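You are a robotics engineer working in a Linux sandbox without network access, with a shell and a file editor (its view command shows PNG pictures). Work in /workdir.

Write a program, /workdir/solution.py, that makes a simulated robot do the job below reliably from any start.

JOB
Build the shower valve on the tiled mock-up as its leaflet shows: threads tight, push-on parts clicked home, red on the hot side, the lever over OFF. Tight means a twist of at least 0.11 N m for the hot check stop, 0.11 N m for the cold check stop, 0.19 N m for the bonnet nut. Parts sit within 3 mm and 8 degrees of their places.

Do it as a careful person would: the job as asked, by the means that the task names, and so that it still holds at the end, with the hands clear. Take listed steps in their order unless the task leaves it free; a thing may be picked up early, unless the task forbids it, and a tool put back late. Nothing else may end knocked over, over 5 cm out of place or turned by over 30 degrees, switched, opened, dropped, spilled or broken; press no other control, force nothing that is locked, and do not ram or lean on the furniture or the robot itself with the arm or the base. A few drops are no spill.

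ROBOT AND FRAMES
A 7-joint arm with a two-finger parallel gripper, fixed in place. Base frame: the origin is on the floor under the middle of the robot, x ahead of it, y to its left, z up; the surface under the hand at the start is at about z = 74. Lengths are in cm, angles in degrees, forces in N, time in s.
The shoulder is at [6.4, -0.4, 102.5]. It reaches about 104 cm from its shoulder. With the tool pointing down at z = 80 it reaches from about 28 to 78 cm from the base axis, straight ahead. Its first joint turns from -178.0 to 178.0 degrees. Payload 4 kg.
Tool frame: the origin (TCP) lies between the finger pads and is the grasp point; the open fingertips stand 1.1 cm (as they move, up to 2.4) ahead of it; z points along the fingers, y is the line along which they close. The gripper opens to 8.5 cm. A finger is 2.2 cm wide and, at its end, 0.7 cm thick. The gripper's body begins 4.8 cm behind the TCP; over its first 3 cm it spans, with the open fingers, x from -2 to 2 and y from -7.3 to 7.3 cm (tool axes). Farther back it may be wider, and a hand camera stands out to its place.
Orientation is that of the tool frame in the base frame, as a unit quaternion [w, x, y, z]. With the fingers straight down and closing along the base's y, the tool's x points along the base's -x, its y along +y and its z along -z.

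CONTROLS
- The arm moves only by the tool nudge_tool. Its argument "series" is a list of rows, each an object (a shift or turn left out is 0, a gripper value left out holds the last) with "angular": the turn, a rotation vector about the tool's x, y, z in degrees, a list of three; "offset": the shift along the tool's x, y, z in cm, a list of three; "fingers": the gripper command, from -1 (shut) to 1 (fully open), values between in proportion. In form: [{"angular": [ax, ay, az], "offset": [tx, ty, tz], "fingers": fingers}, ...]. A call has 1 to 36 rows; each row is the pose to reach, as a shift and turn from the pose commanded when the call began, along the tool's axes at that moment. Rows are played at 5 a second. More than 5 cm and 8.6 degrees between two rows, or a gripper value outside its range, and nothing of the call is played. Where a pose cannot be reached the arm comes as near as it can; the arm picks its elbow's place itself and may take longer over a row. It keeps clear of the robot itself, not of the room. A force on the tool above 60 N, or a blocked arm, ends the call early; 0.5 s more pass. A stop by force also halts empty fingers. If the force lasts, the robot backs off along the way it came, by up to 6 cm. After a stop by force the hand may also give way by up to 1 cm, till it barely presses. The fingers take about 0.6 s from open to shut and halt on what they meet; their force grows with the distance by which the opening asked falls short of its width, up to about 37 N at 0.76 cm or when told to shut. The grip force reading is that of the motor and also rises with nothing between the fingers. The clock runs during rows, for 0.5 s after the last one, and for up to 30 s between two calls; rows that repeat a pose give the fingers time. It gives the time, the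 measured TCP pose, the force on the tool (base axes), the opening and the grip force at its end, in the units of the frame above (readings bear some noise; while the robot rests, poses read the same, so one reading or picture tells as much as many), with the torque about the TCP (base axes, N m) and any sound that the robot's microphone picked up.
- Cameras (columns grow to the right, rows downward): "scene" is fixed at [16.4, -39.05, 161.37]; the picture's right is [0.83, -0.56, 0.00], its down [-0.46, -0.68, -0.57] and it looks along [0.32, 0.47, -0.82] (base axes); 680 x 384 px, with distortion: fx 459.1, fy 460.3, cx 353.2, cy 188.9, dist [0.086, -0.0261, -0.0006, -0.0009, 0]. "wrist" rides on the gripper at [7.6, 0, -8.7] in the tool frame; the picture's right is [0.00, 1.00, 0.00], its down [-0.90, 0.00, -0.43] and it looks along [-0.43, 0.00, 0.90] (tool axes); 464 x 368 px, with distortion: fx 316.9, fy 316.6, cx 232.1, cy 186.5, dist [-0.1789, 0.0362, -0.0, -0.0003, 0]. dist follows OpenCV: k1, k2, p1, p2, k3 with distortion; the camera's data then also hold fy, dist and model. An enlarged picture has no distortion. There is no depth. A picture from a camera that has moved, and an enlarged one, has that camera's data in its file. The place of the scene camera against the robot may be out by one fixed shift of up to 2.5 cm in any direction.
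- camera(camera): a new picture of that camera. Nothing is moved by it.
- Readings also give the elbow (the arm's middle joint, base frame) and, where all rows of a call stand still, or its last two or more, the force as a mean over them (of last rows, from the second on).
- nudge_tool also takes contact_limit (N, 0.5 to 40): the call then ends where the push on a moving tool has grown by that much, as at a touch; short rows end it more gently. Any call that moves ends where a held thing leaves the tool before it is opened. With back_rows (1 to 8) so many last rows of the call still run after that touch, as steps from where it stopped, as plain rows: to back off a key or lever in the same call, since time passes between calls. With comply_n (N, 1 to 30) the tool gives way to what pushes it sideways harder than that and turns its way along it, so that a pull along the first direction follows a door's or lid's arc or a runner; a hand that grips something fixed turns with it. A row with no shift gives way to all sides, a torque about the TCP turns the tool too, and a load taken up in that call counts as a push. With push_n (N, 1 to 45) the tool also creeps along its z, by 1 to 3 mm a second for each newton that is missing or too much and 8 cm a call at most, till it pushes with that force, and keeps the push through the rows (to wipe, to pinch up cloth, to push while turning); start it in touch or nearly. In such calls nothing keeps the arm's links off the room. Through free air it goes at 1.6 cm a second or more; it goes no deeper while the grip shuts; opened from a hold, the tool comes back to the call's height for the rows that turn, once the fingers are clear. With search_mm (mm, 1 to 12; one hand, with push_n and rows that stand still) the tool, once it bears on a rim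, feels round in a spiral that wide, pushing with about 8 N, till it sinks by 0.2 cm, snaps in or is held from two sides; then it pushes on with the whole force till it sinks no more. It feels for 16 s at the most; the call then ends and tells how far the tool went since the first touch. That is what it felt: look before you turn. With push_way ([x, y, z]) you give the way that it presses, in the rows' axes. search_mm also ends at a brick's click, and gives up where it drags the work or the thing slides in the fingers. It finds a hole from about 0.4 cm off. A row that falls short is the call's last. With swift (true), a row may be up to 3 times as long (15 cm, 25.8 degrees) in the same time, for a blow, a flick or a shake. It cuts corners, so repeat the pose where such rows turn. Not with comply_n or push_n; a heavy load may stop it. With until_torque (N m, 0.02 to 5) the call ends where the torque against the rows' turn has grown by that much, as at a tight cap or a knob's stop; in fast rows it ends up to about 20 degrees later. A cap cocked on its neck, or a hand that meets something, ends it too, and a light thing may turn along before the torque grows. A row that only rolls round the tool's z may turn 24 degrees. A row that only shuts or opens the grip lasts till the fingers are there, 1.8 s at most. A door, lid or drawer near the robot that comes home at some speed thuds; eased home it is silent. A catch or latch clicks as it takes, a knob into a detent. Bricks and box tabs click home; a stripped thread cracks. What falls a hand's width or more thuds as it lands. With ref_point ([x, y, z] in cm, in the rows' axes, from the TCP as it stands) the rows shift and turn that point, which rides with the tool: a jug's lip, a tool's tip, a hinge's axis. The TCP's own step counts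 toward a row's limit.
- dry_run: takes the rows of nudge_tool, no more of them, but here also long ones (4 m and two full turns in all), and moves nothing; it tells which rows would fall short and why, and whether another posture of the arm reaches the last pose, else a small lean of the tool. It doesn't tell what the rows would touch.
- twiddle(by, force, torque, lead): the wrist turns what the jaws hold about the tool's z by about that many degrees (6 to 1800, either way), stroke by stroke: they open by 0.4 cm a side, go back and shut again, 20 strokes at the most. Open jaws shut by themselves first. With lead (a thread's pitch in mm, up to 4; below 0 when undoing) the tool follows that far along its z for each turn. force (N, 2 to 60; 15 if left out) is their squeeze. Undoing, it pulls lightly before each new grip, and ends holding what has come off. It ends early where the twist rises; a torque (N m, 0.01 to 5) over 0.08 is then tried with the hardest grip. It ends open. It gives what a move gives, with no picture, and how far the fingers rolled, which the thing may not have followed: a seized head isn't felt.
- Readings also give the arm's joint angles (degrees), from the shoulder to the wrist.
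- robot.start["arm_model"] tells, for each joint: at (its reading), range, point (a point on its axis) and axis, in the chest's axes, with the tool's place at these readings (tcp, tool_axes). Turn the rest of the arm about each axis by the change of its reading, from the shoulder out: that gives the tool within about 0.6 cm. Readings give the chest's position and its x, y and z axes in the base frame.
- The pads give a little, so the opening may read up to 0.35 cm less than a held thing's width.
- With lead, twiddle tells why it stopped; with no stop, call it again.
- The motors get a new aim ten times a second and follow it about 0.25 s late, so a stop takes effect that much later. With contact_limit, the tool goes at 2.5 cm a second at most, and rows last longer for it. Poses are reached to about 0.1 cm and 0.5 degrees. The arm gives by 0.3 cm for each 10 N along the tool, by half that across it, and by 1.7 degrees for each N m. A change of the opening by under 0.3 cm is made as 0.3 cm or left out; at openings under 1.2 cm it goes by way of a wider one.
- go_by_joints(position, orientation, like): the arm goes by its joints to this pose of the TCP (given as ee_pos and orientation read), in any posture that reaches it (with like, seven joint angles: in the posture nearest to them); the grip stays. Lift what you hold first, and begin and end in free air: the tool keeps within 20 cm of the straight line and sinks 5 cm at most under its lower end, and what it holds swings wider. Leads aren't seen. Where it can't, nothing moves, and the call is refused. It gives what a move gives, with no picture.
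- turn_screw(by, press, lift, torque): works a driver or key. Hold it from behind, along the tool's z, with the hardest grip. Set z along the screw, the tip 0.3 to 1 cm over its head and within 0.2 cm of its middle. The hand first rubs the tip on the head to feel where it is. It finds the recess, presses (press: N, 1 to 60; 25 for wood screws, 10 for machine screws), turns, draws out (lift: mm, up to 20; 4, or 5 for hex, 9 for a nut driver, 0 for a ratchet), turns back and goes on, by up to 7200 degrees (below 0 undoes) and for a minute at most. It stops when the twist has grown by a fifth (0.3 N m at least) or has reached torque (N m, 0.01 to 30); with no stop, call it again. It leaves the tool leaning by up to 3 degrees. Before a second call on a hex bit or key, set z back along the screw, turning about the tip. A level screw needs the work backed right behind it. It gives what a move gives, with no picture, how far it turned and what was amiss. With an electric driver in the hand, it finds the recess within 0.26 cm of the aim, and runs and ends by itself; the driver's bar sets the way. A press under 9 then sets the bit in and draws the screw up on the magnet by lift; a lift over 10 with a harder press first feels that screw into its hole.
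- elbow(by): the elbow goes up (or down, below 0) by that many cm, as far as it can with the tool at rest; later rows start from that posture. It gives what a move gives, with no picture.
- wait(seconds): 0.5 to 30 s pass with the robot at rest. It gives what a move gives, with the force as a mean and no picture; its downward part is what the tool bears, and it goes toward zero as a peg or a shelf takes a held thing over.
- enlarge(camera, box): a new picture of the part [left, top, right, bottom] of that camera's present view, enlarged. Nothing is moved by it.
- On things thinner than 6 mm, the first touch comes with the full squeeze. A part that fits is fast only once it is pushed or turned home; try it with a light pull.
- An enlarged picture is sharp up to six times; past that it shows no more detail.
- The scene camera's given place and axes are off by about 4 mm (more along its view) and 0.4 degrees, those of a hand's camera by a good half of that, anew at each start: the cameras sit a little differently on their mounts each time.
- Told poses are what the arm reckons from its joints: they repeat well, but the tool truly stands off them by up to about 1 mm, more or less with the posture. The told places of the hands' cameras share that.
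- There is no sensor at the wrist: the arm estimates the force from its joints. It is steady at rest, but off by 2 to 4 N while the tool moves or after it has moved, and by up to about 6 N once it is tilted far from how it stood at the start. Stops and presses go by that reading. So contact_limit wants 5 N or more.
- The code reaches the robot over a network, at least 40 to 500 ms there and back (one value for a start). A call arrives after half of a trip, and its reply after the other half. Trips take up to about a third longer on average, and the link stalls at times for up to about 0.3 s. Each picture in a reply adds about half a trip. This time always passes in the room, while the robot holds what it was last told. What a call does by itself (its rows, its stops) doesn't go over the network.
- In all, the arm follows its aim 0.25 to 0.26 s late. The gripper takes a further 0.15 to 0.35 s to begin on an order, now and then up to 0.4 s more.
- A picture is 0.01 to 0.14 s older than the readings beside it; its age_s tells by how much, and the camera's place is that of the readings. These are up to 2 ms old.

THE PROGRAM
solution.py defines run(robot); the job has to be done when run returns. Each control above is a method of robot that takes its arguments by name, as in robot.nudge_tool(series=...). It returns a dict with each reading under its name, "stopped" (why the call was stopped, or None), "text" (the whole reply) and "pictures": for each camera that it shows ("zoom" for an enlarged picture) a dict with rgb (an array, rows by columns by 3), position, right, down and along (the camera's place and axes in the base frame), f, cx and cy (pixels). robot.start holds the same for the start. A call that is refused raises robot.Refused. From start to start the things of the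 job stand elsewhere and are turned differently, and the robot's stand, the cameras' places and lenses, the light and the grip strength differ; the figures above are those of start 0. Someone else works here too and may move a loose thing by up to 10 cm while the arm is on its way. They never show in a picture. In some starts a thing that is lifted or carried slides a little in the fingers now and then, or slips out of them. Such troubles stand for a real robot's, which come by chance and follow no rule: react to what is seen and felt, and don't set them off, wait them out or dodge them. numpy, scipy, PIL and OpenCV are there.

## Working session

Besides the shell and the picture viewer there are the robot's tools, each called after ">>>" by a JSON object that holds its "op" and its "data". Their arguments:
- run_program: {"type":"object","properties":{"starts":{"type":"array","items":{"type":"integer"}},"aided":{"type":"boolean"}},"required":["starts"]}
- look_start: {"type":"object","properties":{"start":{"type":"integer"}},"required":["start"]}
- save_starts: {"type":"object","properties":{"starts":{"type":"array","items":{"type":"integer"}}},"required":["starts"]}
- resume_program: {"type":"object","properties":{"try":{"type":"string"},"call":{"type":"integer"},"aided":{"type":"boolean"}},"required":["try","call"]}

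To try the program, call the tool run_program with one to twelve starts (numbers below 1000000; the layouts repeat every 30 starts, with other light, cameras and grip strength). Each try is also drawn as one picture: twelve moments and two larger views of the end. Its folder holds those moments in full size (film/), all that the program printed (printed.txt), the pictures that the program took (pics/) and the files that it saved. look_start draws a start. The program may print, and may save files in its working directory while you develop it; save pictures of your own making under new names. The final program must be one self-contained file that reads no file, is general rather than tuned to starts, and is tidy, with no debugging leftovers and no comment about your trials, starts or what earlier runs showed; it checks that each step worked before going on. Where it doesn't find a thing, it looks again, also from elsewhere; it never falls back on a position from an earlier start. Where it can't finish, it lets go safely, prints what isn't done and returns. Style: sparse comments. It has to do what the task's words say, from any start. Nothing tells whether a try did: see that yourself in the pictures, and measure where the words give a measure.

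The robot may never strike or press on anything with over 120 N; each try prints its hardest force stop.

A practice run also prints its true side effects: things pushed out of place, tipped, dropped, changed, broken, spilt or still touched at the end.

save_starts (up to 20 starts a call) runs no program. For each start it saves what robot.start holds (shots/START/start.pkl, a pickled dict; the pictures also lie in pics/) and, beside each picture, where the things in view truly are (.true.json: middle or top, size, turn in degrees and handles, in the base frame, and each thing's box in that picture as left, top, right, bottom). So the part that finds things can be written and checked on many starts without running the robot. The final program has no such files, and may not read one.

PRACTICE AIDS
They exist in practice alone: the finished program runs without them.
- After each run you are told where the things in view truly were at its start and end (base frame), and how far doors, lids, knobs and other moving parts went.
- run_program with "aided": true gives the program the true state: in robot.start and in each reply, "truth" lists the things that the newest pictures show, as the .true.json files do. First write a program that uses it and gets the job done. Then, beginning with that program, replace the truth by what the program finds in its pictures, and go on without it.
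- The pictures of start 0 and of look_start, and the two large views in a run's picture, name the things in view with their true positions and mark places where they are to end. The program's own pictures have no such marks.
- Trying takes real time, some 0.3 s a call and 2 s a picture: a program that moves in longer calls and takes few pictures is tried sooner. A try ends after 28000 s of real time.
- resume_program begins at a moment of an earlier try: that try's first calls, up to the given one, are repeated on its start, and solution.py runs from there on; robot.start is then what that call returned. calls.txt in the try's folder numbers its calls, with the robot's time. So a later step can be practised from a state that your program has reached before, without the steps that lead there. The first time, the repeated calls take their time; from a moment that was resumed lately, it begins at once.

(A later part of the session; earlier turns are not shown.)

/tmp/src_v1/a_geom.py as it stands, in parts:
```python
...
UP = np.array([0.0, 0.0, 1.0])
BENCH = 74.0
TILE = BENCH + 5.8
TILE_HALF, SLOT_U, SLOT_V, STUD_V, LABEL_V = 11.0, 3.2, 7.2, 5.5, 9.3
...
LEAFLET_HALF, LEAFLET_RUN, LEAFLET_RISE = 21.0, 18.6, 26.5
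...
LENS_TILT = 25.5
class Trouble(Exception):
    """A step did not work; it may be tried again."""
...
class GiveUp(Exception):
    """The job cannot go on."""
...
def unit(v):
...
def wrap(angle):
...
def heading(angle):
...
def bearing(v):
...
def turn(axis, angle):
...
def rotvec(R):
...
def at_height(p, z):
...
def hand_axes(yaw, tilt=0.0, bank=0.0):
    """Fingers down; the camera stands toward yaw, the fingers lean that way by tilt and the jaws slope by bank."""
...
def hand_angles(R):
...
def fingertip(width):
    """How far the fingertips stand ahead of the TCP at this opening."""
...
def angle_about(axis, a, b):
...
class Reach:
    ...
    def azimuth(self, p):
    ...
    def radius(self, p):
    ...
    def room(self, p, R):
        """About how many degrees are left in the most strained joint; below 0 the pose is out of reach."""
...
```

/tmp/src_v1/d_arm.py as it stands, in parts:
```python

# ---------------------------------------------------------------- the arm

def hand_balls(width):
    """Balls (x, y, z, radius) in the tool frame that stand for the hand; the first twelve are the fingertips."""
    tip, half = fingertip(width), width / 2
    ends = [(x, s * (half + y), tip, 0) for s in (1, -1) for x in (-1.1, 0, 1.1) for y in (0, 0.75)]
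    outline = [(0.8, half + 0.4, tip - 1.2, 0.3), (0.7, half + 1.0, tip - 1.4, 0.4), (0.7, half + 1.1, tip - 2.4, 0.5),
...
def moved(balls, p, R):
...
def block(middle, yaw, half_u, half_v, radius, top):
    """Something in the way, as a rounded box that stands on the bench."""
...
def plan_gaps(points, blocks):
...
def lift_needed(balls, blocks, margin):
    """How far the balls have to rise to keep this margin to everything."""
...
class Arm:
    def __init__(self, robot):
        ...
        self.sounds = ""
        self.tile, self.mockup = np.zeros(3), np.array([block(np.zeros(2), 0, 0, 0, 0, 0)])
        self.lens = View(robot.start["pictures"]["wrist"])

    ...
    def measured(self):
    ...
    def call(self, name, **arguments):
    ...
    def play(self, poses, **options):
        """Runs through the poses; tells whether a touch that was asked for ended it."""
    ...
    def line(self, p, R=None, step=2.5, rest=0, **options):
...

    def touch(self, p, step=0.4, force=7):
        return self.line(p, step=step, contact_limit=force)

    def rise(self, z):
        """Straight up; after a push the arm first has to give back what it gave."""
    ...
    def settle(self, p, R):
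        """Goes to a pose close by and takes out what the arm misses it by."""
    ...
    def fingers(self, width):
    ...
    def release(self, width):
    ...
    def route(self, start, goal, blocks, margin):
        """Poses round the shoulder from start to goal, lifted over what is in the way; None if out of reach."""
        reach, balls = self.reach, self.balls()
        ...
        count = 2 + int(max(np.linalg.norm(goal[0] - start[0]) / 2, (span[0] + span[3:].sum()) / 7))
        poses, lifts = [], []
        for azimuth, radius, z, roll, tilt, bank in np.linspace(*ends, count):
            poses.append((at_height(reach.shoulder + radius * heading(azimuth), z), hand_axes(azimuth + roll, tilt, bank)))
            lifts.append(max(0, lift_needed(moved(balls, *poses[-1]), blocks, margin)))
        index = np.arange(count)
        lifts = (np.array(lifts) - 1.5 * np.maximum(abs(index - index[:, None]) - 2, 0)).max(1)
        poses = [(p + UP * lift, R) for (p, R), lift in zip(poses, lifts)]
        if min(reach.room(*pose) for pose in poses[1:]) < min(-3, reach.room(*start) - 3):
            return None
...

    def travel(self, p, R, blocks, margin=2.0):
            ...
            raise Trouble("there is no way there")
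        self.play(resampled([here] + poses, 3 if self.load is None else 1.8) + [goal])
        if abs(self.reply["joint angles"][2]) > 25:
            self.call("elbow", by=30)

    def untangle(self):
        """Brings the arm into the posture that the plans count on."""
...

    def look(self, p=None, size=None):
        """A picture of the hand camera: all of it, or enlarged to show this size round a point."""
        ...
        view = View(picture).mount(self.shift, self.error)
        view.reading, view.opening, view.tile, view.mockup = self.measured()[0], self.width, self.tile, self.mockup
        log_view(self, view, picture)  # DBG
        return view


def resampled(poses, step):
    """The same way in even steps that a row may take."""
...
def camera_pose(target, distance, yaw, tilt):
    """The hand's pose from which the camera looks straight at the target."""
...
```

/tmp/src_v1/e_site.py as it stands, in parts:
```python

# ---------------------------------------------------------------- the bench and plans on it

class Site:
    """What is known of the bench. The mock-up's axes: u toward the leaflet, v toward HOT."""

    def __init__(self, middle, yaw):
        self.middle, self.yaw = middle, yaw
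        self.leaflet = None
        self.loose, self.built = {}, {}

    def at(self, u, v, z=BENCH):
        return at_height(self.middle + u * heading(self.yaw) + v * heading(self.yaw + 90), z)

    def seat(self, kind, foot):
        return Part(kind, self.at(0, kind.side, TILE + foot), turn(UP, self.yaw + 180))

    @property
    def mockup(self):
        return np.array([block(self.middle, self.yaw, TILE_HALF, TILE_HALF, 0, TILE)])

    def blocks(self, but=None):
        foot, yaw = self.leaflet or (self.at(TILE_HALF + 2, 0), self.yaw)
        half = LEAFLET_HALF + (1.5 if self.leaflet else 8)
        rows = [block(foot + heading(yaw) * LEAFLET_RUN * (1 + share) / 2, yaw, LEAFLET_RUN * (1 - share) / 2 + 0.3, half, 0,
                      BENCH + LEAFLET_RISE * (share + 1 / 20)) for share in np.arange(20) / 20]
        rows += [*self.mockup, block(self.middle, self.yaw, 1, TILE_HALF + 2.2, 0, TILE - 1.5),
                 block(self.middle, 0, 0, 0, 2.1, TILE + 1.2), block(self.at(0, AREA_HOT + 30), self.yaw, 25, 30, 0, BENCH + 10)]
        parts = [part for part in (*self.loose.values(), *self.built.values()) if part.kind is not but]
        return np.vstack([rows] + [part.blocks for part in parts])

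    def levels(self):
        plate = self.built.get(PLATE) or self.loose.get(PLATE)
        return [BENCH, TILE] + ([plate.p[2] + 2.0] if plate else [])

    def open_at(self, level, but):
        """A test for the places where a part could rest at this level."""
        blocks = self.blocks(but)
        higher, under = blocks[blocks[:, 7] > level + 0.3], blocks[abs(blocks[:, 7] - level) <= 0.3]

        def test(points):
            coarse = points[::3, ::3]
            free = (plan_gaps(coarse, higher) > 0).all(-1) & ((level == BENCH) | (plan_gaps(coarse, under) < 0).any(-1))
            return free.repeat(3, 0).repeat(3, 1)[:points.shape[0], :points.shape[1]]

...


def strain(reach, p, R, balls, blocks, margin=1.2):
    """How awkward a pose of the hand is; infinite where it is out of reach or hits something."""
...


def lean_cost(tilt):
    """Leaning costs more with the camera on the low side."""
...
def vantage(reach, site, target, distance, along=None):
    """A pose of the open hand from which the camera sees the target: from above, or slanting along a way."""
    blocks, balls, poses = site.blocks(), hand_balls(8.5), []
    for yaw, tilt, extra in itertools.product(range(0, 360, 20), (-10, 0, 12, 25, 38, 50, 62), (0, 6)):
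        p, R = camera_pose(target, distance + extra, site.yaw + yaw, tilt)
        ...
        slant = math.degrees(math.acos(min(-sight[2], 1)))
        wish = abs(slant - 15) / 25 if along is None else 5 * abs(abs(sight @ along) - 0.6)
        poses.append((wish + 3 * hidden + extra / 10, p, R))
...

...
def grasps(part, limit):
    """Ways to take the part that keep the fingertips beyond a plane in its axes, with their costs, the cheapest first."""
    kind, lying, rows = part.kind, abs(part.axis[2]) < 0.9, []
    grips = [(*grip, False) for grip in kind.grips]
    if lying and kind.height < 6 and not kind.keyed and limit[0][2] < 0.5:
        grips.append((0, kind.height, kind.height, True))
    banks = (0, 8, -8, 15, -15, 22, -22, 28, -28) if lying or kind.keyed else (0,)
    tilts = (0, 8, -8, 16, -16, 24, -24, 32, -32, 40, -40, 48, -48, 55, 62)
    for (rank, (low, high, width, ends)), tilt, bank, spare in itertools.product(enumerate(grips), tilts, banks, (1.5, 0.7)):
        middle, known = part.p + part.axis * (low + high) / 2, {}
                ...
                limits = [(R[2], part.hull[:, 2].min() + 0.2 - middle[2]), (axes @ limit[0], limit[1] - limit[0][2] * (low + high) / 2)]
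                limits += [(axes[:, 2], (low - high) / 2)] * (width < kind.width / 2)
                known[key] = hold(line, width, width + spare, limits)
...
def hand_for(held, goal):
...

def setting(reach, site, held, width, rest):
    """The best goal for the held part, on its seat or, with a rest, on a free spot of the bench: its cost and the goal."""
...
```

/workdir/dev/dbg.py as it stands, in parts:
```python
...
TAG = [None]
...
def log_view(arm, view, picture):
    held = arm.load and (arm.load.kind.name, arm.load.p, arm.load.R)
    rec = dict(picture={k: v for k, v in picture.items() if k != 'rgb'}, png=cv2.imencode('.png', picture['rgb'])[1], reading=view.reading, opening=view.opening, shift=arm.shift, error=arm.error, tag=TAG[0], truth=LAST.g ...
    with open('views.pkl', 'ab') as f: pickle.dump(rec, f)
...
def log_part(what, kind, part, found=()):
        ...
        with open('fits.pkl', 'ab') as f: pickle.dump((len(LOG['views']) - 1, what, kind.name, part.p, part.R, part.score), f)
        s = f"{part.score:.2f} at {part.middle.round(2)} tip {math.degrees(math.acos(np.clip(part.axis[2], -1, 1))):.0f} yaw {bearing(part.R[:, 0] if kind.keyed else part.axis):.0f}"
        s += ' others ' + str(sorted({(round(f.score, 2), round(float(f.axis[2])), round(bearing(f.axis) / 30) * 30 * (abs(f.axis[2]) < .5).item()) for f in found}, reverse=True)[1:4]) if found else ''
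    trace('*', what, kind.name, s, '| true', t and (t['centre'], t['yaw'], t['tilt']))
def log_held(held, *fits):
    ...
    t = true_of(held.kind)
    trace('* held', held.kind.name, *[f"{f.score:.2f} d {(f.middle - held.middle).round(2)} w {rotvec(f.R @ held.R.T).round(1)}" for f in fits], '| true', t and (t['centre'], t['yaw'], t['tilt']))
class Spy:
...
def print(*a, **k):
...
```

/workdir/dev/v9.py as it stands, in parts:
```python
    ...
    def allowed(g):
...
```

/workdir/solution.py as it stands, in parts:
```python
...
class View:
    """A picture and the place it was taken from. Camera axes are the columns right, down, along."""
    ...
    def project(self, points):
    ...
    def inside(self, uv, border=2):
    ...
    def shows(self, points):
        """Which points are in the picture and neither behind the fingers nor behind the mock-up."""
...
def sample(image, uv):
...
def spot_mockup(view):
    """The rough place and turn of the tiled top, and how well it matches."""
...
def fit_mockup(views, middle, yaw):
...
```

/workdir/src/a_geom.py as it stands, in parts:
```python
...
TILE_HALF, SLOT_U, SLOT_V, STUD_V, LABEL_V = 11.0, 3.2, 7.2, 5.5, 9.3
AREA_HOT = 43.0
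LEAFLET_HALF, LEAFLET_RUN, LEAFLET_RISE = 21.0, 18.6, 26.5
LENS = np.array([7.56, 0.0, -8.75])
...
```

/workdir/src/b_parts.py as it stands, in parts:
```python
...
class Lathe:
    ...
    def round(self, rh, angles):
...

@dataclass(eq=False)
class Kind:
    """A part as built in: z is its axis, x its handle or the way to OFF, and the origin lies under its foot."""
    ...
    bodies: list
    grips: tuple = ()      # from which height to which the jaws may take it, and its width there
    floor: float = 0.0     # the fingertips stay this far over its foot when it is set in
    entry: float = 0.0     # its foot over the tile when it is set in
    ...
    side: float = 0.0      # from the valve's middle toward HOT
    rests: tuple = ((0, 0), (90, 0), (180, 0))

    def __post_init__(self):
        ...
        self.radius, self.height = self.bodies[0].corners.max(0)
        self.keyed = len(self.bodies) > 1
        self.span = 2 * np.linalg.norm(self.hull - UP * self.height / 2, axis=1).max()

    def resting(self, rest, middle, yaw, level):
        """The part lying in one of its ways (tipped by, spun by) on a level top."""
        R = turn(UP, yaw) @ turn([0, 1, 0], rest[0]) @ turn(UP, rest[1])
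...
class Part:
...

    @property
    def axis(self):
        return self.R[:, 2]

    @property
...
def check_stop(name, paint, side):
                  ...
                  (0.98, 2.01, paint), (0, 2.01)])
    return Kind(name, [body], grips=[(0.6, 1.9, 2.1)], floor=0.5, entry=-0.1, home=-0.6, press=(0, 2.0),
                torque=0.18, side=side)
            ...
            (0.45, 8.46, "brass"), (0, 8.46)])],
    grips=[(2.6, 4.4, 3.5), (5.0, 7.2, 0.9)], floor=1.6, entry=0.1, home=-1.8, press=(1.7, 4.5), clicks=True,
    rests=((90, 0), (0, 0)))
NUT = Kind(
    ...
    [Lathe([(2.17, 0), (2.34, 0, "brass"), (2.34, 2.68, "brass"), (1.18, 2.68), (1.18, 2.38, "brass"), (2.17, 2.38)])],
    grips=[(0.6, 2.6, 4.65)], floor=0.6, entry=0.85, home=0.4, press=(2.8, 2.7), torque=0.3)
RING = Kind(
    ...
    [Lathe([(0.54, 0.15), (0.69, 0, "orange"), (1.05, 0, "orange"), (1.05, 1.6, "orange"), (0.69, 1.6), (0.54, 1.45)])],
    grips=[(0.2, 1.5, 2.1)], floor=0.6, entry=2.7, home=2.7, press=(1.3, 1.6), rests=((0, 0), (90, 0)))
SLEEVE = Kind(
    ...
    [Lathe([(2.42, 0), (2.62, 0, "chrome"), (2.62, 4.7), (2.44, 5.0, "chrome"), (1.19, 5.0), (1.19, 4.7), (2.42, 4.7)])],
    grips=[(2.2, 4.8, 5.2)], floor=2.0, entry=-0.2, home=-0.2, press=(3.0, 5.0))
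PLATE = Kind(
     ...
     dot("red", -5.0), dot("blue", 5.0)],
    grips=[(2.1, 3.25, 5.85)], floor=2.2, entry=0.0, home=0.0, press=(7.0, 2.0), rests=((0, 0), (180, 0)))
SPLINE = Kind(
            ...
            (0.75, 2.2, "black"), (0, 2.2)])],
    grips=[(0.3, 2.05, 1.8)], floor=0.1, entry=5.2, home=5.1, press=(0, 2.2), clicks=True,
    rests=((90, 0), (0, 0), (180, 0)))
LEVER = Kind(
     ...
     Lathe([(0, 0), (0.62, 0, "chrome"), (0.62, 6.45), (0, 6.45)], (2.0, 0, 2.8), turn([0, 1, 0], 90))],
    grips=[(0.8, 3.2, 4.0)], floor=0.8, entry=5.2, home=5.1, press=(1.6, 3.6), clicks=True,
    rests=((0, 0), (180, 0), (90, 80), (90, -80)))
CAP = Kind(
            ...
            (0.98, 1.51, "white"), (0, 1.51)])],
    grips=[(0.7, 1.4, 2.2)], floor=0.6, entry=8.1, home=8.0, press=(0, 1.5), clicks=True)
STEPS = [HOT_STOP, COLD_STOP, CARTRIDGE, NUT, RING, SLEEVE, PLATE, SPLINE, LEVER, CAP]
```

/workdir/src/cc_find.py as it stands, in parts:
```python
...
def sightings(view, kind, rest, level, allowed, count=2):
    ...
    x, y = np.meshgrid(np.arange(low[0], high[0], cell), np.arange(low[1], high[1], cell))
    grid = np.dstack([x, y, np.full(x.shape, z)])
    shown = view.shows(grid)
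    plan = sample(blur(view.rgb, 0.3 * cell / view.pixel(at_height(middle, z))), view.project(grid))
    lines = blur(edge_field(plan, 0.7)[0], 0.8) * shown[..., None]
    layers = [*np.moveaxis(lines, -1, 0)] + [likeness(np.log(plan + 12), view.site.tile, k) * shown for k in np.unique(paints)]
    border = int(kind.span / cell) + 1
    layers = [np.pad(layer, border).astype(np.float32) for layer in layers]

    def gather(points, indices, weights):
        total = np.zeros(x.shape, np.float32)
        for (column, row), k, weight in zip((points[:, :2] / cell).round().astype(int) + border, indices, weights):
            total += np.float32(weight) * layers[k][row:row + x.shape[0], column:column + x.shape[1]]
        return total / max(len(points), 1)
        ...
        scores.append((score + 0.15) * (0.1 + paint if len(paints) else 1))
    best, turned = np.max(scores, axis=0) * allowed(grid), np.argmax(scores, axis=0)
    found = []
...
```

```bash
cd /workdir && python3 - <<'E'
s = open('src/b_parts.py').read()
s = s.replace('''    grips: tuple = ()      # from which height to which the jaws may take it, and its width there
''', '''    grips: tuple = ()      # from which height to which the jaws may take it, its width there, and the end they may not pass
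''')
s = s.replace("grips=[(0.6, 1.9, 2.1)]", "grips=[(0.6, 1.9, 2.1, 0)]").replace("grips=[(2.6, 4.4, 3.5), (5.0, 7.2, 0.9)]", "grips=[(2.6, 4.4, 3.5, 0), (5.0, 7.2, 0.9, -1)]")
s = s.replace("grips=[(0.6, 2.6, 4.65)]", "grips=[(0.6, 2.6, 4.65, 0)]").replace("grips=[(0.2, 1.5, 2.1)]", "grips=[(0.2, 1.5, 2.1, 0)]")
s = s.replace("grips=[(2.2, 4.8, 5.2)]", "grips=[(2.2, 4.8, 5.2, 0), (0.2, 2.8, 5.2, 0)]").replace("grips=[(2.1, 3.25, 5.85)]", "grips=[(2.1, 3.25, 5.85, 0)]")
s = s.replace("grips=[(0.3, 2.05, 1.8)]", "grips=[(0.3, 2.05, 1.8, 0)]").replace("grips=[(0.8, 3.2, 4.0)]", "grips=[(0.8, 3.2, 4.0, 0), (0.2, 1.9, 4.0, 1)]")
s = s.replace("grips=[(0.7, 1.4, 2.2)]", "grips=[(0.7, 1.4, 2.2, 0)]")
s = s.replace('''    rests: tuple = ((0, 0), (90, 0), (180, 0))
''', '''    rests: tuple = (UPRIGHT, LYING, (180, 0))  # the ways it can lie, as tipped by and spun by; the usual one first
''')
s = s.replace('''@dataclass(eq=False)
class Kind:''', '''UPRIGHT, LYING = (0, 0), (90, 0)


@dataclass(eq=False)
class Kind:''')
s = s.replace('''        """The part lying in one of its ways (tipped by, spun by) on a level top."""''', '''        """The part in one of its rests on a level top."""''')
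s = s.replace('''        self.keyed = len(self.bodies) > 1
''', '''        self.keyed = len(self.bodies) > 1
        self.lying = (90, 90) if self.keyed else LYING
''')
s = s.replace("rests=((90, 0), (0, 0)))", "rests=(LYING, UPRIGHT))").replace("rests=((0, 0), (90, 0)))", "rests=(UPRIGHT, LYING))")
s = s.replace("rests=((0, 0), (180, 0)))", "rests=(UPRIGHT,))").replace("rests=((90, 0), (0, 0), (180, 0)))", "rests=(LYING, UPRIGHT, (180, 0)))")
s = s.replace("rests=((0, 0), (180, 0), (90, 80), (90, -80)))", "rests=(UPRIGHT, (180, 0), (90, 80), (90, -80)))")
s = s.replace('''    @property
    def blocks(self):
        return np.array([row for body in self.kind.bodies for row in body.blocks(self.p, self.R)])
''', '''    def blocks(self, first=0):
        return [row for body in self.kind.bodies[first:] for row in body.blocks(self.p, self.R)]
''')
open('src/b_parts.py', 'w').write(s)

s = open('src/cc_find.py').read()
s = s.replace('''    grid = np.dstack([x, y, np.full(x.shape, z)])
    shown = view.shows(grid)
''', '''    grid = np.dstack([x, y, np.full(x.shape, z)])
    free, border = allowed(grid) & view.inside(view.project(grid)), int(kind.span / cell) + 1
    if not free.any():
        return []
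    crop = tuple(slice(max(i.min() - border, 0), i.max() + border) for i in free.nonzero())
    grid, free = grid[crop], free[crop]
    shown = view.shows(grid)
''')
s = s.replace('''    border = int(kind.span / cell) + 1
    layers = [np.pad''', '''    layers = [np.pad''')
s = s.replace("np.zeros(x.shape, np.float32)", "np.zeros(free.shape, np.float32)").replace("row + x.shape[0], column:column + x.shape[1]", "row + free.shape[0], column:column + free.shape[1]")
s = s.replace("np.max(scores, axis=0) * allowed(grid)", "np.max(scores, axis=0) * free")
open('src/cc_find.py', 'w').write(s)

s = open('src/d_arm.py').read()
s = s.replace('''        self.tile, self.mockup = np.zeros(3), np.array([block(np.zeros(2), 0, 0, 0, 0, 0)])
''', '')
s = s.replace("view.reading, view.opening, view.tile, view.mockup = self.measured()[0], self.width, self.tile, self.mockup\n        log_view(self, view, picture)  # DBG",
 "view.reading, view.opening, view.site = self.measured()[0], self.width, site\n        log_view(self, view, picture)  # DBG")
s = s.replace("def look(self, p=None, size=None):", "def look(self, site, p=None, size=None):")
s = s.replace('''    def touch(self, p, step=0.4, force=7):
        return self.line(p, step=step, contact_limit=force)
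''', '''    def touch(self, p, step=0.4):
        """Feels its way toward p; tells whether something stopped it. The force reading jumps, so a stop has to repeat."""
        last = None
        for _ in range(6):
            if not self.line(p, step=step, contact_limit=7) or np.linalg.norm(self.p - p) < 0.15:
                return False
            if last is not None and np.linalg.norm(self.p - last) < 0.15:
                break
            last = self.p
        return True

    def push(self, forces):
        """Bears down with each force in turn till something snaps; gives the height reached.

        The arm gives upward and outward under the load, and the rows take that back.
        """
        outward, upward, last = self.R.T @ heading(self.reach.azimuth(self.p)) * GIVE_OUT, self.R[2] * GIVE_UP, 0
        for force in forces:
            if last and "snap" in self.sounds:
                break
            shift, options = (outward, {"push_n": force, "push_way": (-self.R[2]).tolist()}) if force <= 45 else (outward + upward, {})
            self.call("nudge_tool", series=[{"offset": (shift * (last - force) * s).tolist()} for s in (0.6, 1, 1, 1, 1)], **options)
            last = force
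            print("DBG push", force, self.reply["ee_pos"], self.reply["contact_force"], self.sounds)
        z = self.measured()[0][2]
        self.call("nudge_tool", series=[{"offset": ((outward + upward) * last * s).tolist()} for s in (0.5, 1)])
        self.p, self.R = self.measured()
        return z
''')
s = s.replace('''# ---------------------------------------------------------------- the arm

''', '''# ---------------------------------------------------------------- the arm

GIVE_UP, GIVE_OUT = 0.03, 0.013  # cm for each N


''')
s = s.replace('''            lifts.append(max(0, lift_needed(moved(balls, *poses[-1]), blocks, margin)))
        index = np.arange(count)
        lifts = (np.array(lifts) - 1.5 * np.maximum(abs(index - index[:, None]) - 2, 0)).max(1)
        poses = [(p + UP * lift, R) for (p, R), lift in zip(poses, lifts)]
''', '''            lowest = z if self.load is None or len(poses) in (1, count) else ends[:, 2].min()
            heights.append(max(lowest, z + lift_needed(moved(balls, *poses[-1]), blocks, margin)))
        index = np.arange(count)
        heights = (np.array(heights) - 1.5 * np.maximum(abs(index - index[:, None]) - 2, 0)).max(1)
        poses = [(at_height(p, z), R) for (p, R), z in zip(poses, heights)]
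''').replace("poses, lifts = [], []", "poses, heights = [], []")
s = s.replace('''        """Poses round the shoulder from start to goal, lifted over what is in the way; None if out of reach."""''',
 '''        """Poses round the shoulder from start to goal, over what is in the way but low with a load; None if out of reach."""''')
s = s.replace('''        self.play(resampled([here] + poses, 3 if self.load is None else 1.8) + [goal])
        if abs(self.reply["joint angles"][2]) > 25:
            self.call("elbow", by=30)
''', '''        poses = resampled([here] + poses, 3 if self.load is None else 1.8) + [goal]
        turned = np.cumsum([0] + [np.linalg.norm(rotvec(b[1] @ a[1].T)) for a, b in zip(poses, poses[1:])])
        legs = np.minimum(turned * math.ceil(turned[-1] / 100) // (turned[-1] + 1), 9)
        for leg in np.unique(legs):
            self.play([pose for pose, own in zip(poses, legs) if own == leg])
            if abs(self.reply["joint angles"][2]) > 22:
                self.call("elbow", by=30)
''').replace("legs = np.minimum(turned * math.ceil(turned[-1] / 100) // (turned[-1] + 1), 9)", "legs = turned * math.ceil(turned[-1] / 100) // (turned[-1] + 1)")
open('src/d_arm.py', 'w').write(s)

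s = open('src/e_site.py').read()
a = s.index('class Site:'); b = s.index('def strain(')
s = s[:a] + '''class Site:
    """What is known of the bench. The mock-up's axes: u toward the leaflet, v toward HOT."""

    def __init__(self, middle, yaw):
        self.middle, self.yaw = middle, yaw
        self.tile, self.leaflet = np.zeros(3), None
        self.loose, self.built = {}, {VALVE: self.seat(VALVE, VALVE.home)}

    def at(self, u, v, z=BENCH):
        return at_height(self.middle + u * heading(self.yaw) + v * heading(self.yaw + 90), z)

    def place(self, points):
        return np.moveaxis((points - self.middle) @ turn(UP, self.yaw)[:, :2], -1, 0)

    def seat(self, kind, foot):
        return Part(kind, self.at(0, kind.side, TILE + foot), turn(UP, self.yaw + 180))

    def twist(self, part):
        """How far a keyed part is turned from the way it should point."""
        return abs(wrap(bearing(part.R[:, 0]) - self.yaw - 180)) * part.kind.keyed

    def seats(self, part):
        kind, off = part.kind, part.p - self.seat(part.kind, 0).p
        return (np.linalg.norm(off[:2]) < 0.35 and kind.home - 0.4 < off[2] < kind.entry + 0.35
                and part.axis[2] > 0.99 and self.twist(part) < 4)

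    @property
    def top(self):
        return max(part.hull[:, 2].max() for part in self.built.values())

    @property
    def mockup(self):
        return np.array([block(self.middle, self.yaw, TILE_HALF, TILE_HALF, 0, TILE)])

    def blocks(self, but=None):
        foot, yaw = self.leaflet or (self.at(TILE_HALF + 2, 0), self.yaw)
        half = LEAFLET_HALF + (1.5 if self.leaflet else 8)
        rows = [block(foot + heading(yaw) * LEAFLET_RUN * (1 + share) / 2, yaw, LEAFLET_RUN * (1 - share) / 2 + 0.3, half, 0,
                      BENCH + LEAFLET_RISE * (share + 1 / 20)) for share in np.arange(20) / 20]
        rows += [*self.mockup, block(self.middle, self.yaw, 1, TILE_HALF + 2.2, 0, TILE - 1.5)]
        rows += [block(self.at(u, v), self.yaw, half_u, half_v, 0, BENCH + height) for u, v, half_u, half_v, height in KEEP_OUT]
        parts = [part for part in (*self.loose.values(), *self.built.values()) if part.kind is not but]
        return np.array(rows + [row for part in parts for row in part.blocks()])

    def levels(self):
        """The heights of the tops that a part could rest on."""
        parts = [*self.built.values()] + [part for part in self.loose.values() if part.kind is PLATE]
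        return sorted({BENCH, TILE} | {round(row[7] - 0.1, 1) for part in parts for row in part.blocks()})

    def open_at(self, level, but):
        """A test for the places where a part could rest at this level."""
        blocks = self.blocks(but)
        higher, under = blocks[blocks[:, 7] > level + 0.15], blocks[abs(blocks[:, 7] - level - 0.05) <= 0.1]

        def test(points):
            coarse = points[::3, ::3]
            free = (plan_gaps(coarse, higher) > 0).all(-1) & ((level == BENCH) | (plan_gaps(coarse, under) < 0).any(-1))
            return free.repeat(3, 0).repeat(3, 1)[:points.shape[0], :points.shape[1]]

        return test

    def free_spots(self, reach, kind, near):
        """Places on the bench with room for the part and the hand, the best first."""
        spots = np.array([self.at(u, v) for u in range(-26, 9, 3) for v in range(-38, 33, 3)])
        gaps = np.minimum(plan_gaps(spots, self.blocks(kind)).min(1) - kind.span / 2, 7)
        costs = [abs(reach.radius(spot) - 56) / 8 + np.linalg.norm(spot - near) / 25 for spot in spots] - gaps
        return spots[np.argsort(costs)[:4]]


''' + s[b:]
s = s.replace('''# ---------------------------------------------------------------- the bench and plans on it

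''', '''# ---------------------------------------------------------------- the bench and plans on it

# Beyond the work place: u, v, half the extent along each, and the height that is kept clear of.
KEEP_OUT = [(0, 73, 25, 30, 10), (35, 78, 17, 30, 28), (0, -88, 60, 30, 21), (70, 0, 30, 110, 40)]


''')
s = s.replace("(-10, 0, 12, 25, 38, 50, 62), (0, 6)):", "(-24, -10, 0, 12, 25, 38, 50, 62, 74), (0, 6)):")
s = s.replace("5 * abs(abs(sight @ along) - 0.6)", "5 * abs(abs(sight @ along) - 0.65)")
s = s.replace('''    grips = [(*grip, False) for grip in kind.grips]
    if lying and kind.height < 6 and not kind.keyed and limit[0][2] < 0.5:
        grips.append((0, kind.height, kind.height, True))''', '''    grips = [(*grip, False) for grip in kind.grips]
    if lying and kind.height < 6 and not kind.keyed and limit[0][2] < 0.5:
        grips.append((0, kind.height, kind.height, 0, True))''')
s = s.replace("for (rank, (low, high, width, ends)), tilt", "for (rank, (low, high, width, wall, ends)), tilt")
s = s.replace("limits += [(axes[:, 2], (low - high) / 2)] * (width < kind.width / 2)", "limits += [(-wall * axes[:, 2], (low - high) / 2)]")
a = s.index('def setting(')
s = s[:a] + '''def setting(reach, site, held, width, rest, spots, slack=0.0):
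    """The best goal for the held part, on its seat or, with a rest, on one of the spots: its cost and the goal."""
    kind = held.kind
    blocks, balls, best = site.blocks(kind), hand_balls(width + 0.8), (math.inf, None)
    goals = [kind.resting(rest, spot, 0, BENCH) for spot in spots] if rest else [site.seat(kind, kind.entry)]
    for goal, spin in itertools.product(goals, [0] if kind.keyed and not rest else range(0, 360, 15)):
        goal = goal.shifted(0, UP * spin)
        p, R = hand_for(held, goal)
        if abs(R[2, 1]) < 0.1 + slack and R[2, 2] < 0.05 + slack and reach.room(p + UP * 7, R) > 0:
            radial = abs(goal.axis @ heading(reach.azimuth(goal.p)))
            cost = strain(reach, p + UP * slack, R, balls, blocks) + lean_cost(hand_angles(R)[1]) + 3 * radial
            best = min(best, (cost, goal), key=lambda row: row[0])
    return best


def plan_move(reach, site, part):
    """How to take the part, and how to set it down on the bench first where it cannot go straight to its seat."""
    kind, spots = part.kind, site.free_spots(reach, part.kind, part.middle)
    blocks = np.vstack([site.blocks(kind), *part.blocks(1)])
    ways = [None, UPRIGHT] if part.axis[2] > 0.7 else [None, UPRIGHT, kind.lying] if part.axis[2] > -0.7 else [kind.lying]
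    best = (math.inf,)
    for rank, rest in enumerate(ways):
        resting, known = rest and kind.resting(rest, np.zeros(3), 0, 0), {}
        if best[0] < 7 * rank:
            break
        for cost, grasp in grasps(part, (resting.R[2], 0.2 - resting.p[2]) if rest else (UP, kind.floor)):
            cost += 7 * rank
            if cost < best[0] and reach.room(grasp.p + 4 * grasp.away, grasp.R) > 0:
                cost += strain(reach, grasp.p, grasp.R, np.vstack([hand_balls(grasp.opening), hand_balls(grasp.width)]), blocks)
                if cost < best[0]:
                    key = tuple(np.r_[grasp.held.R.ravel(), grasp.held.p].round(1))
                    if key not in known:
                        known[key] = setting(reach, site, grasp.held, grasp.width, rest, spots)[0]
                    best = min(best, (cost + known[key], grasp, rest), key=lambda row: row[0])
    if len(best) == 1:
        raise Trouble("the hand cannot take it where it lies")
    return best[1:]
'''
open('src/e_site.py', 'w').write(s)
s = open('src/a_geom.py').read()
s = s.replace("AREA_HOT = 43.0\n", "")
open('src/a_geom.py', 'w').write(s)
E
cat > src/f_job.py <<'E'


# ---------------------------------------------------------------- the job

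SEARCH_ORDER = [PLATE, CARTRIDGE, NUT, RING, HOT_STOP, COLD_STOP, SPLINE, CAP, SLEEVE, LEVER]
SURVEY = [(8, -30), (-22, -30), (-22, -2), (-20, 26), (10, 26), (8, -3)]
WIDER_SURVEY = [(-8, 34), (-8, 10), (-32, 12), (-32, -16), (-8, -18), (-8, -46), (20, -40), (16, -14), (18, 14), (22, 36)]
GOOD = 0.33


class Job:
    def __init__(self, robot):
        self.robot, self.arm = robot, Arm(robot)
        self.reach = self.arm.reach
        self.site = None
        self.doubted = []

    def go(self, p, R, margin=2.0):
        held = self.arm.load and self.arm.load.kind
        self.arm.travel(p, R, self.site.blocks(held), margin)

    def view_from(self, pose, target=None, size=None):
        self.go(*pose)
        if self.arm.width < 8.2:
            self.arm.fingers(8.5)
        return self.arm.look(self.site, target, size)

    def close_view(self, part, along=None):
        span = part.kind.span
        return self.view_from(vantage(self.reach, self.site, part.middle, max(20, 1.7 * span), along), part.middle, span + 5)

    def overview(self, target):
        pose = camera_pose(target, 42, self.site.yaw, LENS_TILT)
        if strain(self.reach, *pose, hand_balls(8.5), self.site.blocks(), 3) > 2:
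            pose = vantage(self.reach, self.site, target, 38)
        return self.view_from(pose)

    # -------- finding things

    def find_mockup(self):
        arm, scene = self.arm, View(self.robot.start["pictures"]["scene"])
        arm.rise(103)
        arm.untangle()
        score, middle, yaw = spot_mockup(scene)
        aims = [middle] * int(score > 0.5) + [at_height(self.reach.shoulder + 58 * heading(a), TILE) for a in (0, -45, 45)]
        for aim in aims:
            try:
                arm.travel(*camera_pose(aim, 34, self.reach.azimuth(aim) + 90, 0), Site(aim, 0).mockup)
                score, middle, yaw = spot_mockup(arm.look(None))
                if score > 0.6:
                    return self.calibrate(middle, yaw)
            except Trouble as trouble:
                print(f"looking for the mock-up: {trouble}")
        raise GiveUp("the mock-up was not found")

    def calibrate(self, middle, yaw):
        arm, self.site = self.arm, Site(middle, yaw)
        TAG[0] = "calib"  # DBG
        views = [self.view_from(camera_pose(self.site.at(u, v, TILE), distance, yaw + roll, tilt))
                 for u, v, distance, roll, tilt in [(0, 0, 26, 90, 0), (1, 9, 15, 90, 0), (1, -9, 15, 90, 0), (-4, -14, 36, 0, 20),
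                                                    (0, 0, 24, 0, 0), (-4, 14, 36, 0, 20), (1, 9, 15, -90, 0), (1, -9, 15, -90, 0)]]
        middle, yaw, arm.shift, arm.error = fit_mockup(views, middle, yaw)
        pickle.dump((middle, yaw, arm.shift, arm.error), open("mock.pkl", "wb"))  # DBG
        self.site = Site(middle, yaw)
        spots = np.array([self.site.at(u, v, TILE) for u in (-6, 6) for v in (-6, -3, 3, 6)])
        self.site.tile = np.median([sample(view.log, view.project(spots)) for view in views[3:6]], axis=(0, 1))

    def candidates(self, view, kind, rests, levels):
        found = [part for level in levels for rest in rests
                 for part in sightings(view, kind, rest, level, self.site.open_at(level, kind))]
        return [part for part in found if not self.is_doubted(part)]

    def is_doubted(self, part):
        return any(np.linalg.norm(old.middle - part.middle) < 1.5 for old in self.doubted)

    def survey(self):
        """Looks over the bench and notes the leaflet and each part's likeliest place."""
        site = self.site
        TAG[0] = "survey"  # DBG
        views = [self.overview(site.at(u, v)) for u, v in SURVEY]
        site.leaflet = find_leaflet(views, site.middle, site.yaw)
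        for kind in SEARCH_ORDER:
            found = [part for view in views for part in self.candidates(view, kind, kind.rests[:1], [BENCH])]
            backing = [sum(other.score ** 2 for other in found if np.linalg.norm(other.middle - part.middle) < 1) * part.score
                       for part in found]
            if found and max(part.score for part in found) > 0.25:
                site.loose[kind] = found[np.argmax(backing)]
            log_part("survey", kind, site.loose.get(kind))  # DBG

    def inspect(self, guess):
        """Two close looks at where the part should be; gives it as it lies there, or None."""
        kind, level = guess.kind, min(self.site.levels(), key=lambda z: abs(z - guess.hull[:, 2].min()))
        TAG[0] = "inspect " + kind.name  # DBG
        views = [self.close_view(guess)]
        found = self.candidates(views[0], kind, kind.rests, [level]) + [match_resting(views, guess, 0.6)]
        if level > BENCH:
            found.append(match_free(views, guess, 1, 30))
        part = likeliest(found)
        log_part("first", kind, part, found)  # DBG
        if part.score < 0.8 * GOOD:
            return None
        views.append(self.close_view(part, part.axis))
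        found = [other for other in found if np.linalg.norm(other.middle - part.middle) < 2]
        found += [kind.resting(rest, part.middle, 0, level) for rest in kind.rests if not (rest[0] % 180 or kind.keyed)]
        found += [part.shifted(0, UP * 180)] * int(abs(part.axis[2]) < 0.7 and not kind.keyed)
        found = [match_resting(views, other, 0.6, 1) for other in found]
        part = likeliest(found)
        if level > BENCH or part.score < 1.5 * GOOD:
            leaning = likeliest(match_free(views, other, 2.5, 30) for other in sorted(found, key=lambda fit: -fit.score)[:3])
            found.append(leaning)  # DBG
            part = leaning if leaning.evidence > 1.2 * part.evidence + 2 else part
        log_part("inspect", kind, part, found)  # DBG
        return part if part.score > GOOD else None

    def locate(self, kind, near):
        """Finds the part: where it was last, then round about there, then all over the bench."""
        site, self.doubted = self.site, []
        last = site.loose.get(kind)
        part = last and self.inspect(last)
        if not part:
            site.loose.pop(kind, None)
            near = at_height(last.middle if last else near, BENCH)
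            aims = [near]
            for places in (SURVEY, WIDER_SURVEY):
                aims += sorted((site.at(u, v) for u, v in places), key=lambda p: np.linalg.norm(p - near))
            part = self.search(kind, aims)
        site.loose[kind] = part
        return part

    def search(self, kind, aims):
        for aim in aims:
            try:
                TAG[0] = "search " + kind.name  # DBG
                found = self.candidates(self.overview(aim), kind, kind.rests, self.site.levels())
                for guess in sorted(found, key=lambda fit: -fit.score)[:3]:
                    log_part("sight", kind, guess)  # DBG
                    if guess.score > 0.9 * GOOD and not self.is_doubted(guess):
                        part = self.inspect(guess)
                        if part:
                            return part
                        self.doubted.append(guess)
            except Trouble as trouble:
                print(f"looking for the {kind.name}: {trouble}")
                self.back_off()
        raise GiveUp(f"the {kind.name} was not found")

    # -------- moving parts

    def pick(self, part):
        """Takes the part; tells how it is to be set down first, if it cannot go straight to its seat."""
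        arm, kind = self.arm, part.kind
        for _ in range(3):
            grasp, rest = plan_move(self.reach, self.site, part)
            tips = moved(hand_balls(grasp.opening), grasp.p, grasp.R)[:12, 2].min()
            back = grasp.away * (part.hull[:, 2].max() + 1.2 - tips) / grasp.away[2]
            self.go(grasp.p + back, grasp.R, margin=1.0)
            arm.fingers(grasp.opening)
            TAG[0] = "hover " + kind.name  # DBG
            seen = match_resting([arm.look(self.site, part.middle, kind.span + 3)], part, 0.8)
            log_part("hover", kind, seen)  # DBG
            if seen.score < 0.6 * GOOD + 0.2 * part.score:
                raise Trouble("it is not where it was")
            self.site.loose[kind] = seen
            swing = turn(UP, bearing(seen.axis) - bearing(part.axis) if abs(part.axis[2]) < 0.9 else 0)
            p, R = seen.middle + swing @ (grasp.p - part.middle), swing @ grasp.R
            shift, part = np.abs(seen.hull - part.hull).max(), seen
            if shift < 0.6:
                break
        arm.settle(p + back, R)
        if arm.touch(p, step=0.5):
            raise Trouble("the fingers met something on their way down")
        arm.settle(p, R)
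        arm.fingers(0)
        if abs(arm.width - grasp.width + 0.05) > 0.35:
            raise Trouble(f"the jaws closed to {arm.width:.1f} cm")
        arm.load, arm.held_width, arm.sounds = grasp.held, arm.width, ""
        if kind.keyed:
            spin = angle_about(grasp.held.axis, grasp.held.R[:, 0], part.into(p, R).R[:, 0])
            arm.load = grasp.held.shifted(0, grasp.held.axis * spin)
        del self.site.loose[kind]
        if arm.line(arm.p + UP * 2.5, step=0.8, contact_limit=30):
            self.let_go()
            raise Trouble("it does not lift")
        return rest

    def see_load(self):
        """Measures how the part sits in the fingers; tells whether it has shifted there."""
        arm, held = self.arm, self.arm.load
        TAG[0] = "held " + held.kind.name  # DBG
        view = arm.look(self.site, held.out_of(arm.p, arm.R).middle, held.kind.span + 3.5)
        part, jaws = held.out_of(*view.tool), view.tool[1][:, 1]
        across = unit(np.cross(jaws, part.middle - view.origin))
        frame, spin = np.array([across, jaws, np.cross(across, jaws)]), [part.axis * 10] * held.kind.keyed
        near = match([view], part, frame * [[0.3], [0.1], [0.08]], [jaws * 3] + spin)
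        far = match([view], part, frame * [[1.8], [0.1], [1.5]], [jaws * 35] + spin, starts=5)
        log_held(held, near.into(*view.tool), far.into(*view.tool))  # DBG
        slid = np.linalg.norm(far.middle - part.middle) > 0.35 or far.axis @ part.axis < 0.997
        seen = far if slid and far.evidence > 1.05 * near.evidence else near
        if seen.score > 0.8 * GOOD:
            arm.load = seen.into(*view.tool)
        return np.abs(arm.load.hull - held.hull).max() > 0.35

    def foot(self):
        return self.arm.load.out_of(*self.arm.measured()).p[2]

    def lower(self, goal, lift):
        """Brings the held part over the goal and lowers it from there till it touches."""
        p, R = hand_for(self.arm.load, goal)
        self.arm.settle(p + UP * lift, R)
        self.arm.touch(p - UP * 0.25, step=0.3)

    def let_go(self):
        arm = self.arm
        part = self.site.loose[arm.load.kind] = arm.load.out_of(*arm.measured())
        arm.release(arm.held_width + 0.9)
        return part

    def goal(self, rest):
        arm = self.arm
        spots = self.site.free_spots(self.reach, arm.load.kind, arm.p)
        goals = (setting(self.reach, self.site, arm.load, arm.held_width, rest, spots, slack)[1] for slack in (0, 0.35))
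        return next((goal for goal in goals if goal), None)

    def set_down(self, rest):
        """Puts the held part on the bench: in this rest if the hand allows it, else in another or just as it is held."""
        arm, kind = self.arm, self.arm.load.kind
        for _ in range(3):
            goal = self.goal(rest) or self.goal(UPRIGHT) or self.goal(kind.lying)
            if goal is None:
                spot = self.site.free_spots(self.reach, kind, arm.p)[0]
                goal = arm.load.out_of(spot + UP * arm.balls()[:, 2].max(), hand_axes(self.reach.azimuth(spot)))
            p, R = hand_for(arm.load, goal)
            self.go(p + UP * 2, R, margin=1.5)
            if not self.see_load():
                break
        self.lower(goal, 2)
        self.let_go()
        arm.line(arm.p + UP * (kind.height + 1), step=1.5)

    def bring_over_seat(self, lift):
        """Gives the goal that the part then hangs over; None if the hand holds it in a way that does not allow that."""
        arm, site = self.arm, self.site
        for _ in range(3):
            goal = self.goal(None)
            if goal is None:
                break
            p, R = hand_for(arm.load, goal)
            p, (u, v) = p + UP * lift, site.place(arm.p)
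            beside = p + heading(site.yaw) * math.copysign(8, u)
            if PLATE not in site.built and max(abs(u), abs(v)) > TILE_HALF and arm.load.kind.span < 4:
                if strain(self.reach, beside, R, arm.balls(), site.blocks()) < 2:
                    self.go(beside, R, margin=1.5)
            self.go(p, R, margin=0.9)
            if not self.see_load():
                break
        return goal

    def set_in(self):
        """Sets the held part on its seat and lets go; False if it does not go in."""
        arm, site, kind = self.arm, self.site, self.arm.load.kind
        entry, clear = TILE + kind.entry, site.top + 1.0
        for reach in (3, 4, 5):
            goal = self.bring_over_seat(clear - entry)
            if goal is None:
                return False
            self.lower(goal, clear - entry)
            print("DBG short", round(self.foot() - entry, 2), arm.sounds)
            if self.foot() > entry + 0.3:
                arm.call("nudge_tool", series=[{"offset": [0, 0, 0]}] * 3, push_n=14, search_mm=reach, push_way=(-arm.R[2]).tolist())
                print("DBG searched", round(self.foot() - entry, 2), arm.sounds)
            if self.foot() <= entry + 0.3:
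                self.let_go()
                return True
            arm.rise(arm.p[2] + clear - self.foot())
        return False

    # -------- making parts fast

    def stand_over(self, kind, opening, tips):
        """The upright hand's pose over the seated part, with its fingertips at this height when at this opening."""
        site = self.site
        p = at_height(site.seat(kind, 0).p, tips + fingertip(opening))
        blocks, now = np.vstack([site.blocks(kind), *site.built[kind].blocks(1)]), hand_angles(self.arm.R)[0]
        yaw = min(now + np.arange(-180, 180, 15),
                  key=lambda a: abs(a - now) / 200 + strain(self.reach, p, hand_axes(a), hand_balls(opening), blocks))
        return p, hand_axes(yaw)

    def hover(self, p, R, opening):
        arm, p = self.arm, at_height(p, self.site.top + 3.2)
        arm.rise(p[2])
        self.go(p, R, margin=0.5)
        if abs(arm.width - opening) > 0.3:
            arm.fingers(opening)
        arm.settle(p, R)

    def screw(self, kind, by, torque):
        """Turns the seated part; tells whether the twist rose to the torque."""
        arm, width = self.arm, kind.grips[0][2]
        p, R = self.stand_over(kind, width, TILE + kind.entry + kind.floor + 0.3)
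        if np.linalg.norm(rotvec(R @ arm.R.T)) > 6 or np.linalg.norm(arm.p - p) > 1.5:
            self.hover(p, R, width + 1.2)
            if arm.touch(p, step=0.5):
                raise Trouble("the fingers met something on their way down")
        arm.settle(p, R)
        for _ in range(3):
            reply = arm.call("twiddle", by=by, lead=math.copysign(1.5, by), torque=torque)
            print("DBG twiddle", round(p[2] - arm.p[2], 2), reply["stopped"], reply["text"].splitlines()[-1][:200])
            if reply["stopped"] or by < 0:
                break
        if arm.width < width + 0.4:
            arm.fingers(width + 0.9)
        arm.rise(self.site.top + 3.2)
        return "rose to the torque" in str(reply["stopped"])

    def press(self, kind, forces):
        """Feels for the seated part with the fingertips and bears on it; gives the height of its foot over the tile."""
        arm, (opening, height) = self.arm, kind.press
        p, R = self.stand_over(kind, opening, TILE + kind.entry + height + 0.6)
        self.hover(p, R, opening)
        above = TILE + height + fingertip(arm.width)
        arm.touch(at_height(p, above + kind.home - 0.7), step=0.3)
        foot = arm.measured()[0][2] - above
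        print("DBG touch", round(foot, 2))
        if forces and kind.home - 0.4 < foot < kind.entry + 0.45:
            foot = arm.push(forces) - above
            print("DBG foot", round(foot, 2))
        arm.rise(self.site.top + 3.2)
        return foot

    def fasten(self, kind):
        """Screws or presses the seated part home and checks that it is there."""
        arm, site = self.arm, self.site
        site.built[kind] = site.seat(kind, kind.entry)
        del site.loose[kind]
        if kind.keyed:
            arm.rise(site.top + 3.2)
            TAG[0] = "twist " + kind.name  # DBG
            seen = match_resting([self.close_view(site.built[kind])], site.built[kind], 0.6)
            log_part("twist", kind, seen)  # DBG
            if seen.score > GOOD and site.twist(seen) > 4.5:
                raise Trouble(f"it is turned by {site.twist(seen):.0f} degrees")
        tight = not kind.torque or self.screw(kind, 1500, kind.torque)
        foot = self.press(kind, () if kind.torque else (15, 25, 35, 45, 54) if kind.clicks else (10, 20))
        home = abs(foot - kind.home) < 0.25
        if kind.torque and not (tight and home):
            if foot < kind.entry + 0.4:
                self.screw(kind, -1200, 2 * kind.torque)
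            raise Trouble("it did not come tight at its place")
        if not home or kind.clicks and "snap" not in arm.sounds:
            raise Trouble("it did not go home")
        site.built[kind] = site.seat(kind, kind.home)

    def back_off(self):
        arm = self.arm
        arm.p, arm.R = arm.measured()
        try:
            if arm.load is None and arm.reply["grip_force"] > 5 and arm.width > 0.5:
                arm.fingers(arm.width + 1)
            arm.rise(arm.p[2] + 4)
        except Trouble as trouble:
            print(f"backing off: {trouble}")

    def install(self, kind):
        arm, site, near, tries_on_seat = self.arm, self.site, self.site.middle, 0
        for _ in range(14):
            try:
                if arm.load is not None:
                    self.set_down(UPRIGHT)
                part = self.locate(kind, near)
                if tries_on_seat > 1 or not site.seats(part):
                    rest, tries_on_seat = self.pick(part), 0
                    if rest or not self.set_in():
                        self.set_down(rest or UPRIGHT)
                        continue
                tries_on_seat += 1
                return self.fasten(kind)
            except Trouble as trouble:
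                print(f"{kind.name}: {trouble}")
                near = arm.measured()[0]
                if kind in site.built:
                    site.loose[kind] = site.built.pop(kind)
                self.back_off()
        raise GiveUp(f"the {kind.name} would not go in")

    def withdraw(self):
        """Puts down what is still held and takes the hand away from the work."""
        arm = self.arm
        for _ in range(2):
            try:
                if arm.load is not None:
                    self.set_down(UPRIGHT)
                if self.site:
                    p = self.site.at(-18, 0, 104)
                    self.go(p, hand_axes(self.reach.azimuth(p)))
                return
            except Trouble as trouble:
                print(f"withdrawing: {trouble}")
                self.back_off()


def run(robot):
    robot = Spy(robot)  # DBG
    job, to_do = Job(robot), list(STEPS)
    try:
        job.find_mockup()
        job.survey()
        while to_do:
            print("DBG ==", to_do[0].name, job.arm.reply["time_s"])
            job.install(to_do[0])
            to_do.pop(0)
    except (GiveUp, Trouble) as reason:
        print(f"Stopped: {reason}. Not done: {', '.join(kind.name for kind in to_do)}.")
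    else:
        print("The valve is built.")
    job.withdraw()
E
python3 - <<'E'
s = open('/workdir/dev/dbg.py').read()
s = s.replace("held=held, tile=arm.tile)", "held=held, tile=view.site and view.site.tile, built=view.site and {k.name: (b.p, b.R) for k, b in view.site.built.items()}, loose=view.site and {k.name: (b.p, b.R) for k, b in view.site.loose.items()})")
s = s.replace('''s = f"{part.score:.2f} at''', '''s = f"{part.score:.2f}/{part.evidence:.1f} at''')
s = s.replace("{(round(f.score, 2), round(float(f.axis[2]))", "{(round(f.evidence), round(f.score, 2), round(float(f.axis[2]))").replace("reverse=True)[1:4])", "reverse=True)[1:5]).replace(' ', '')")
s = s.replace('''f"{f.score:.2f} d ''', '''f"{f.score:.2f}/{f.evidence:.1f} d ''')
open('/workdir/dev/dbg.py', 'w').write(s)
E
./build.sh; python3 -c "import solution"; wc -l solution.py
```

```text
1635 solution.py
```

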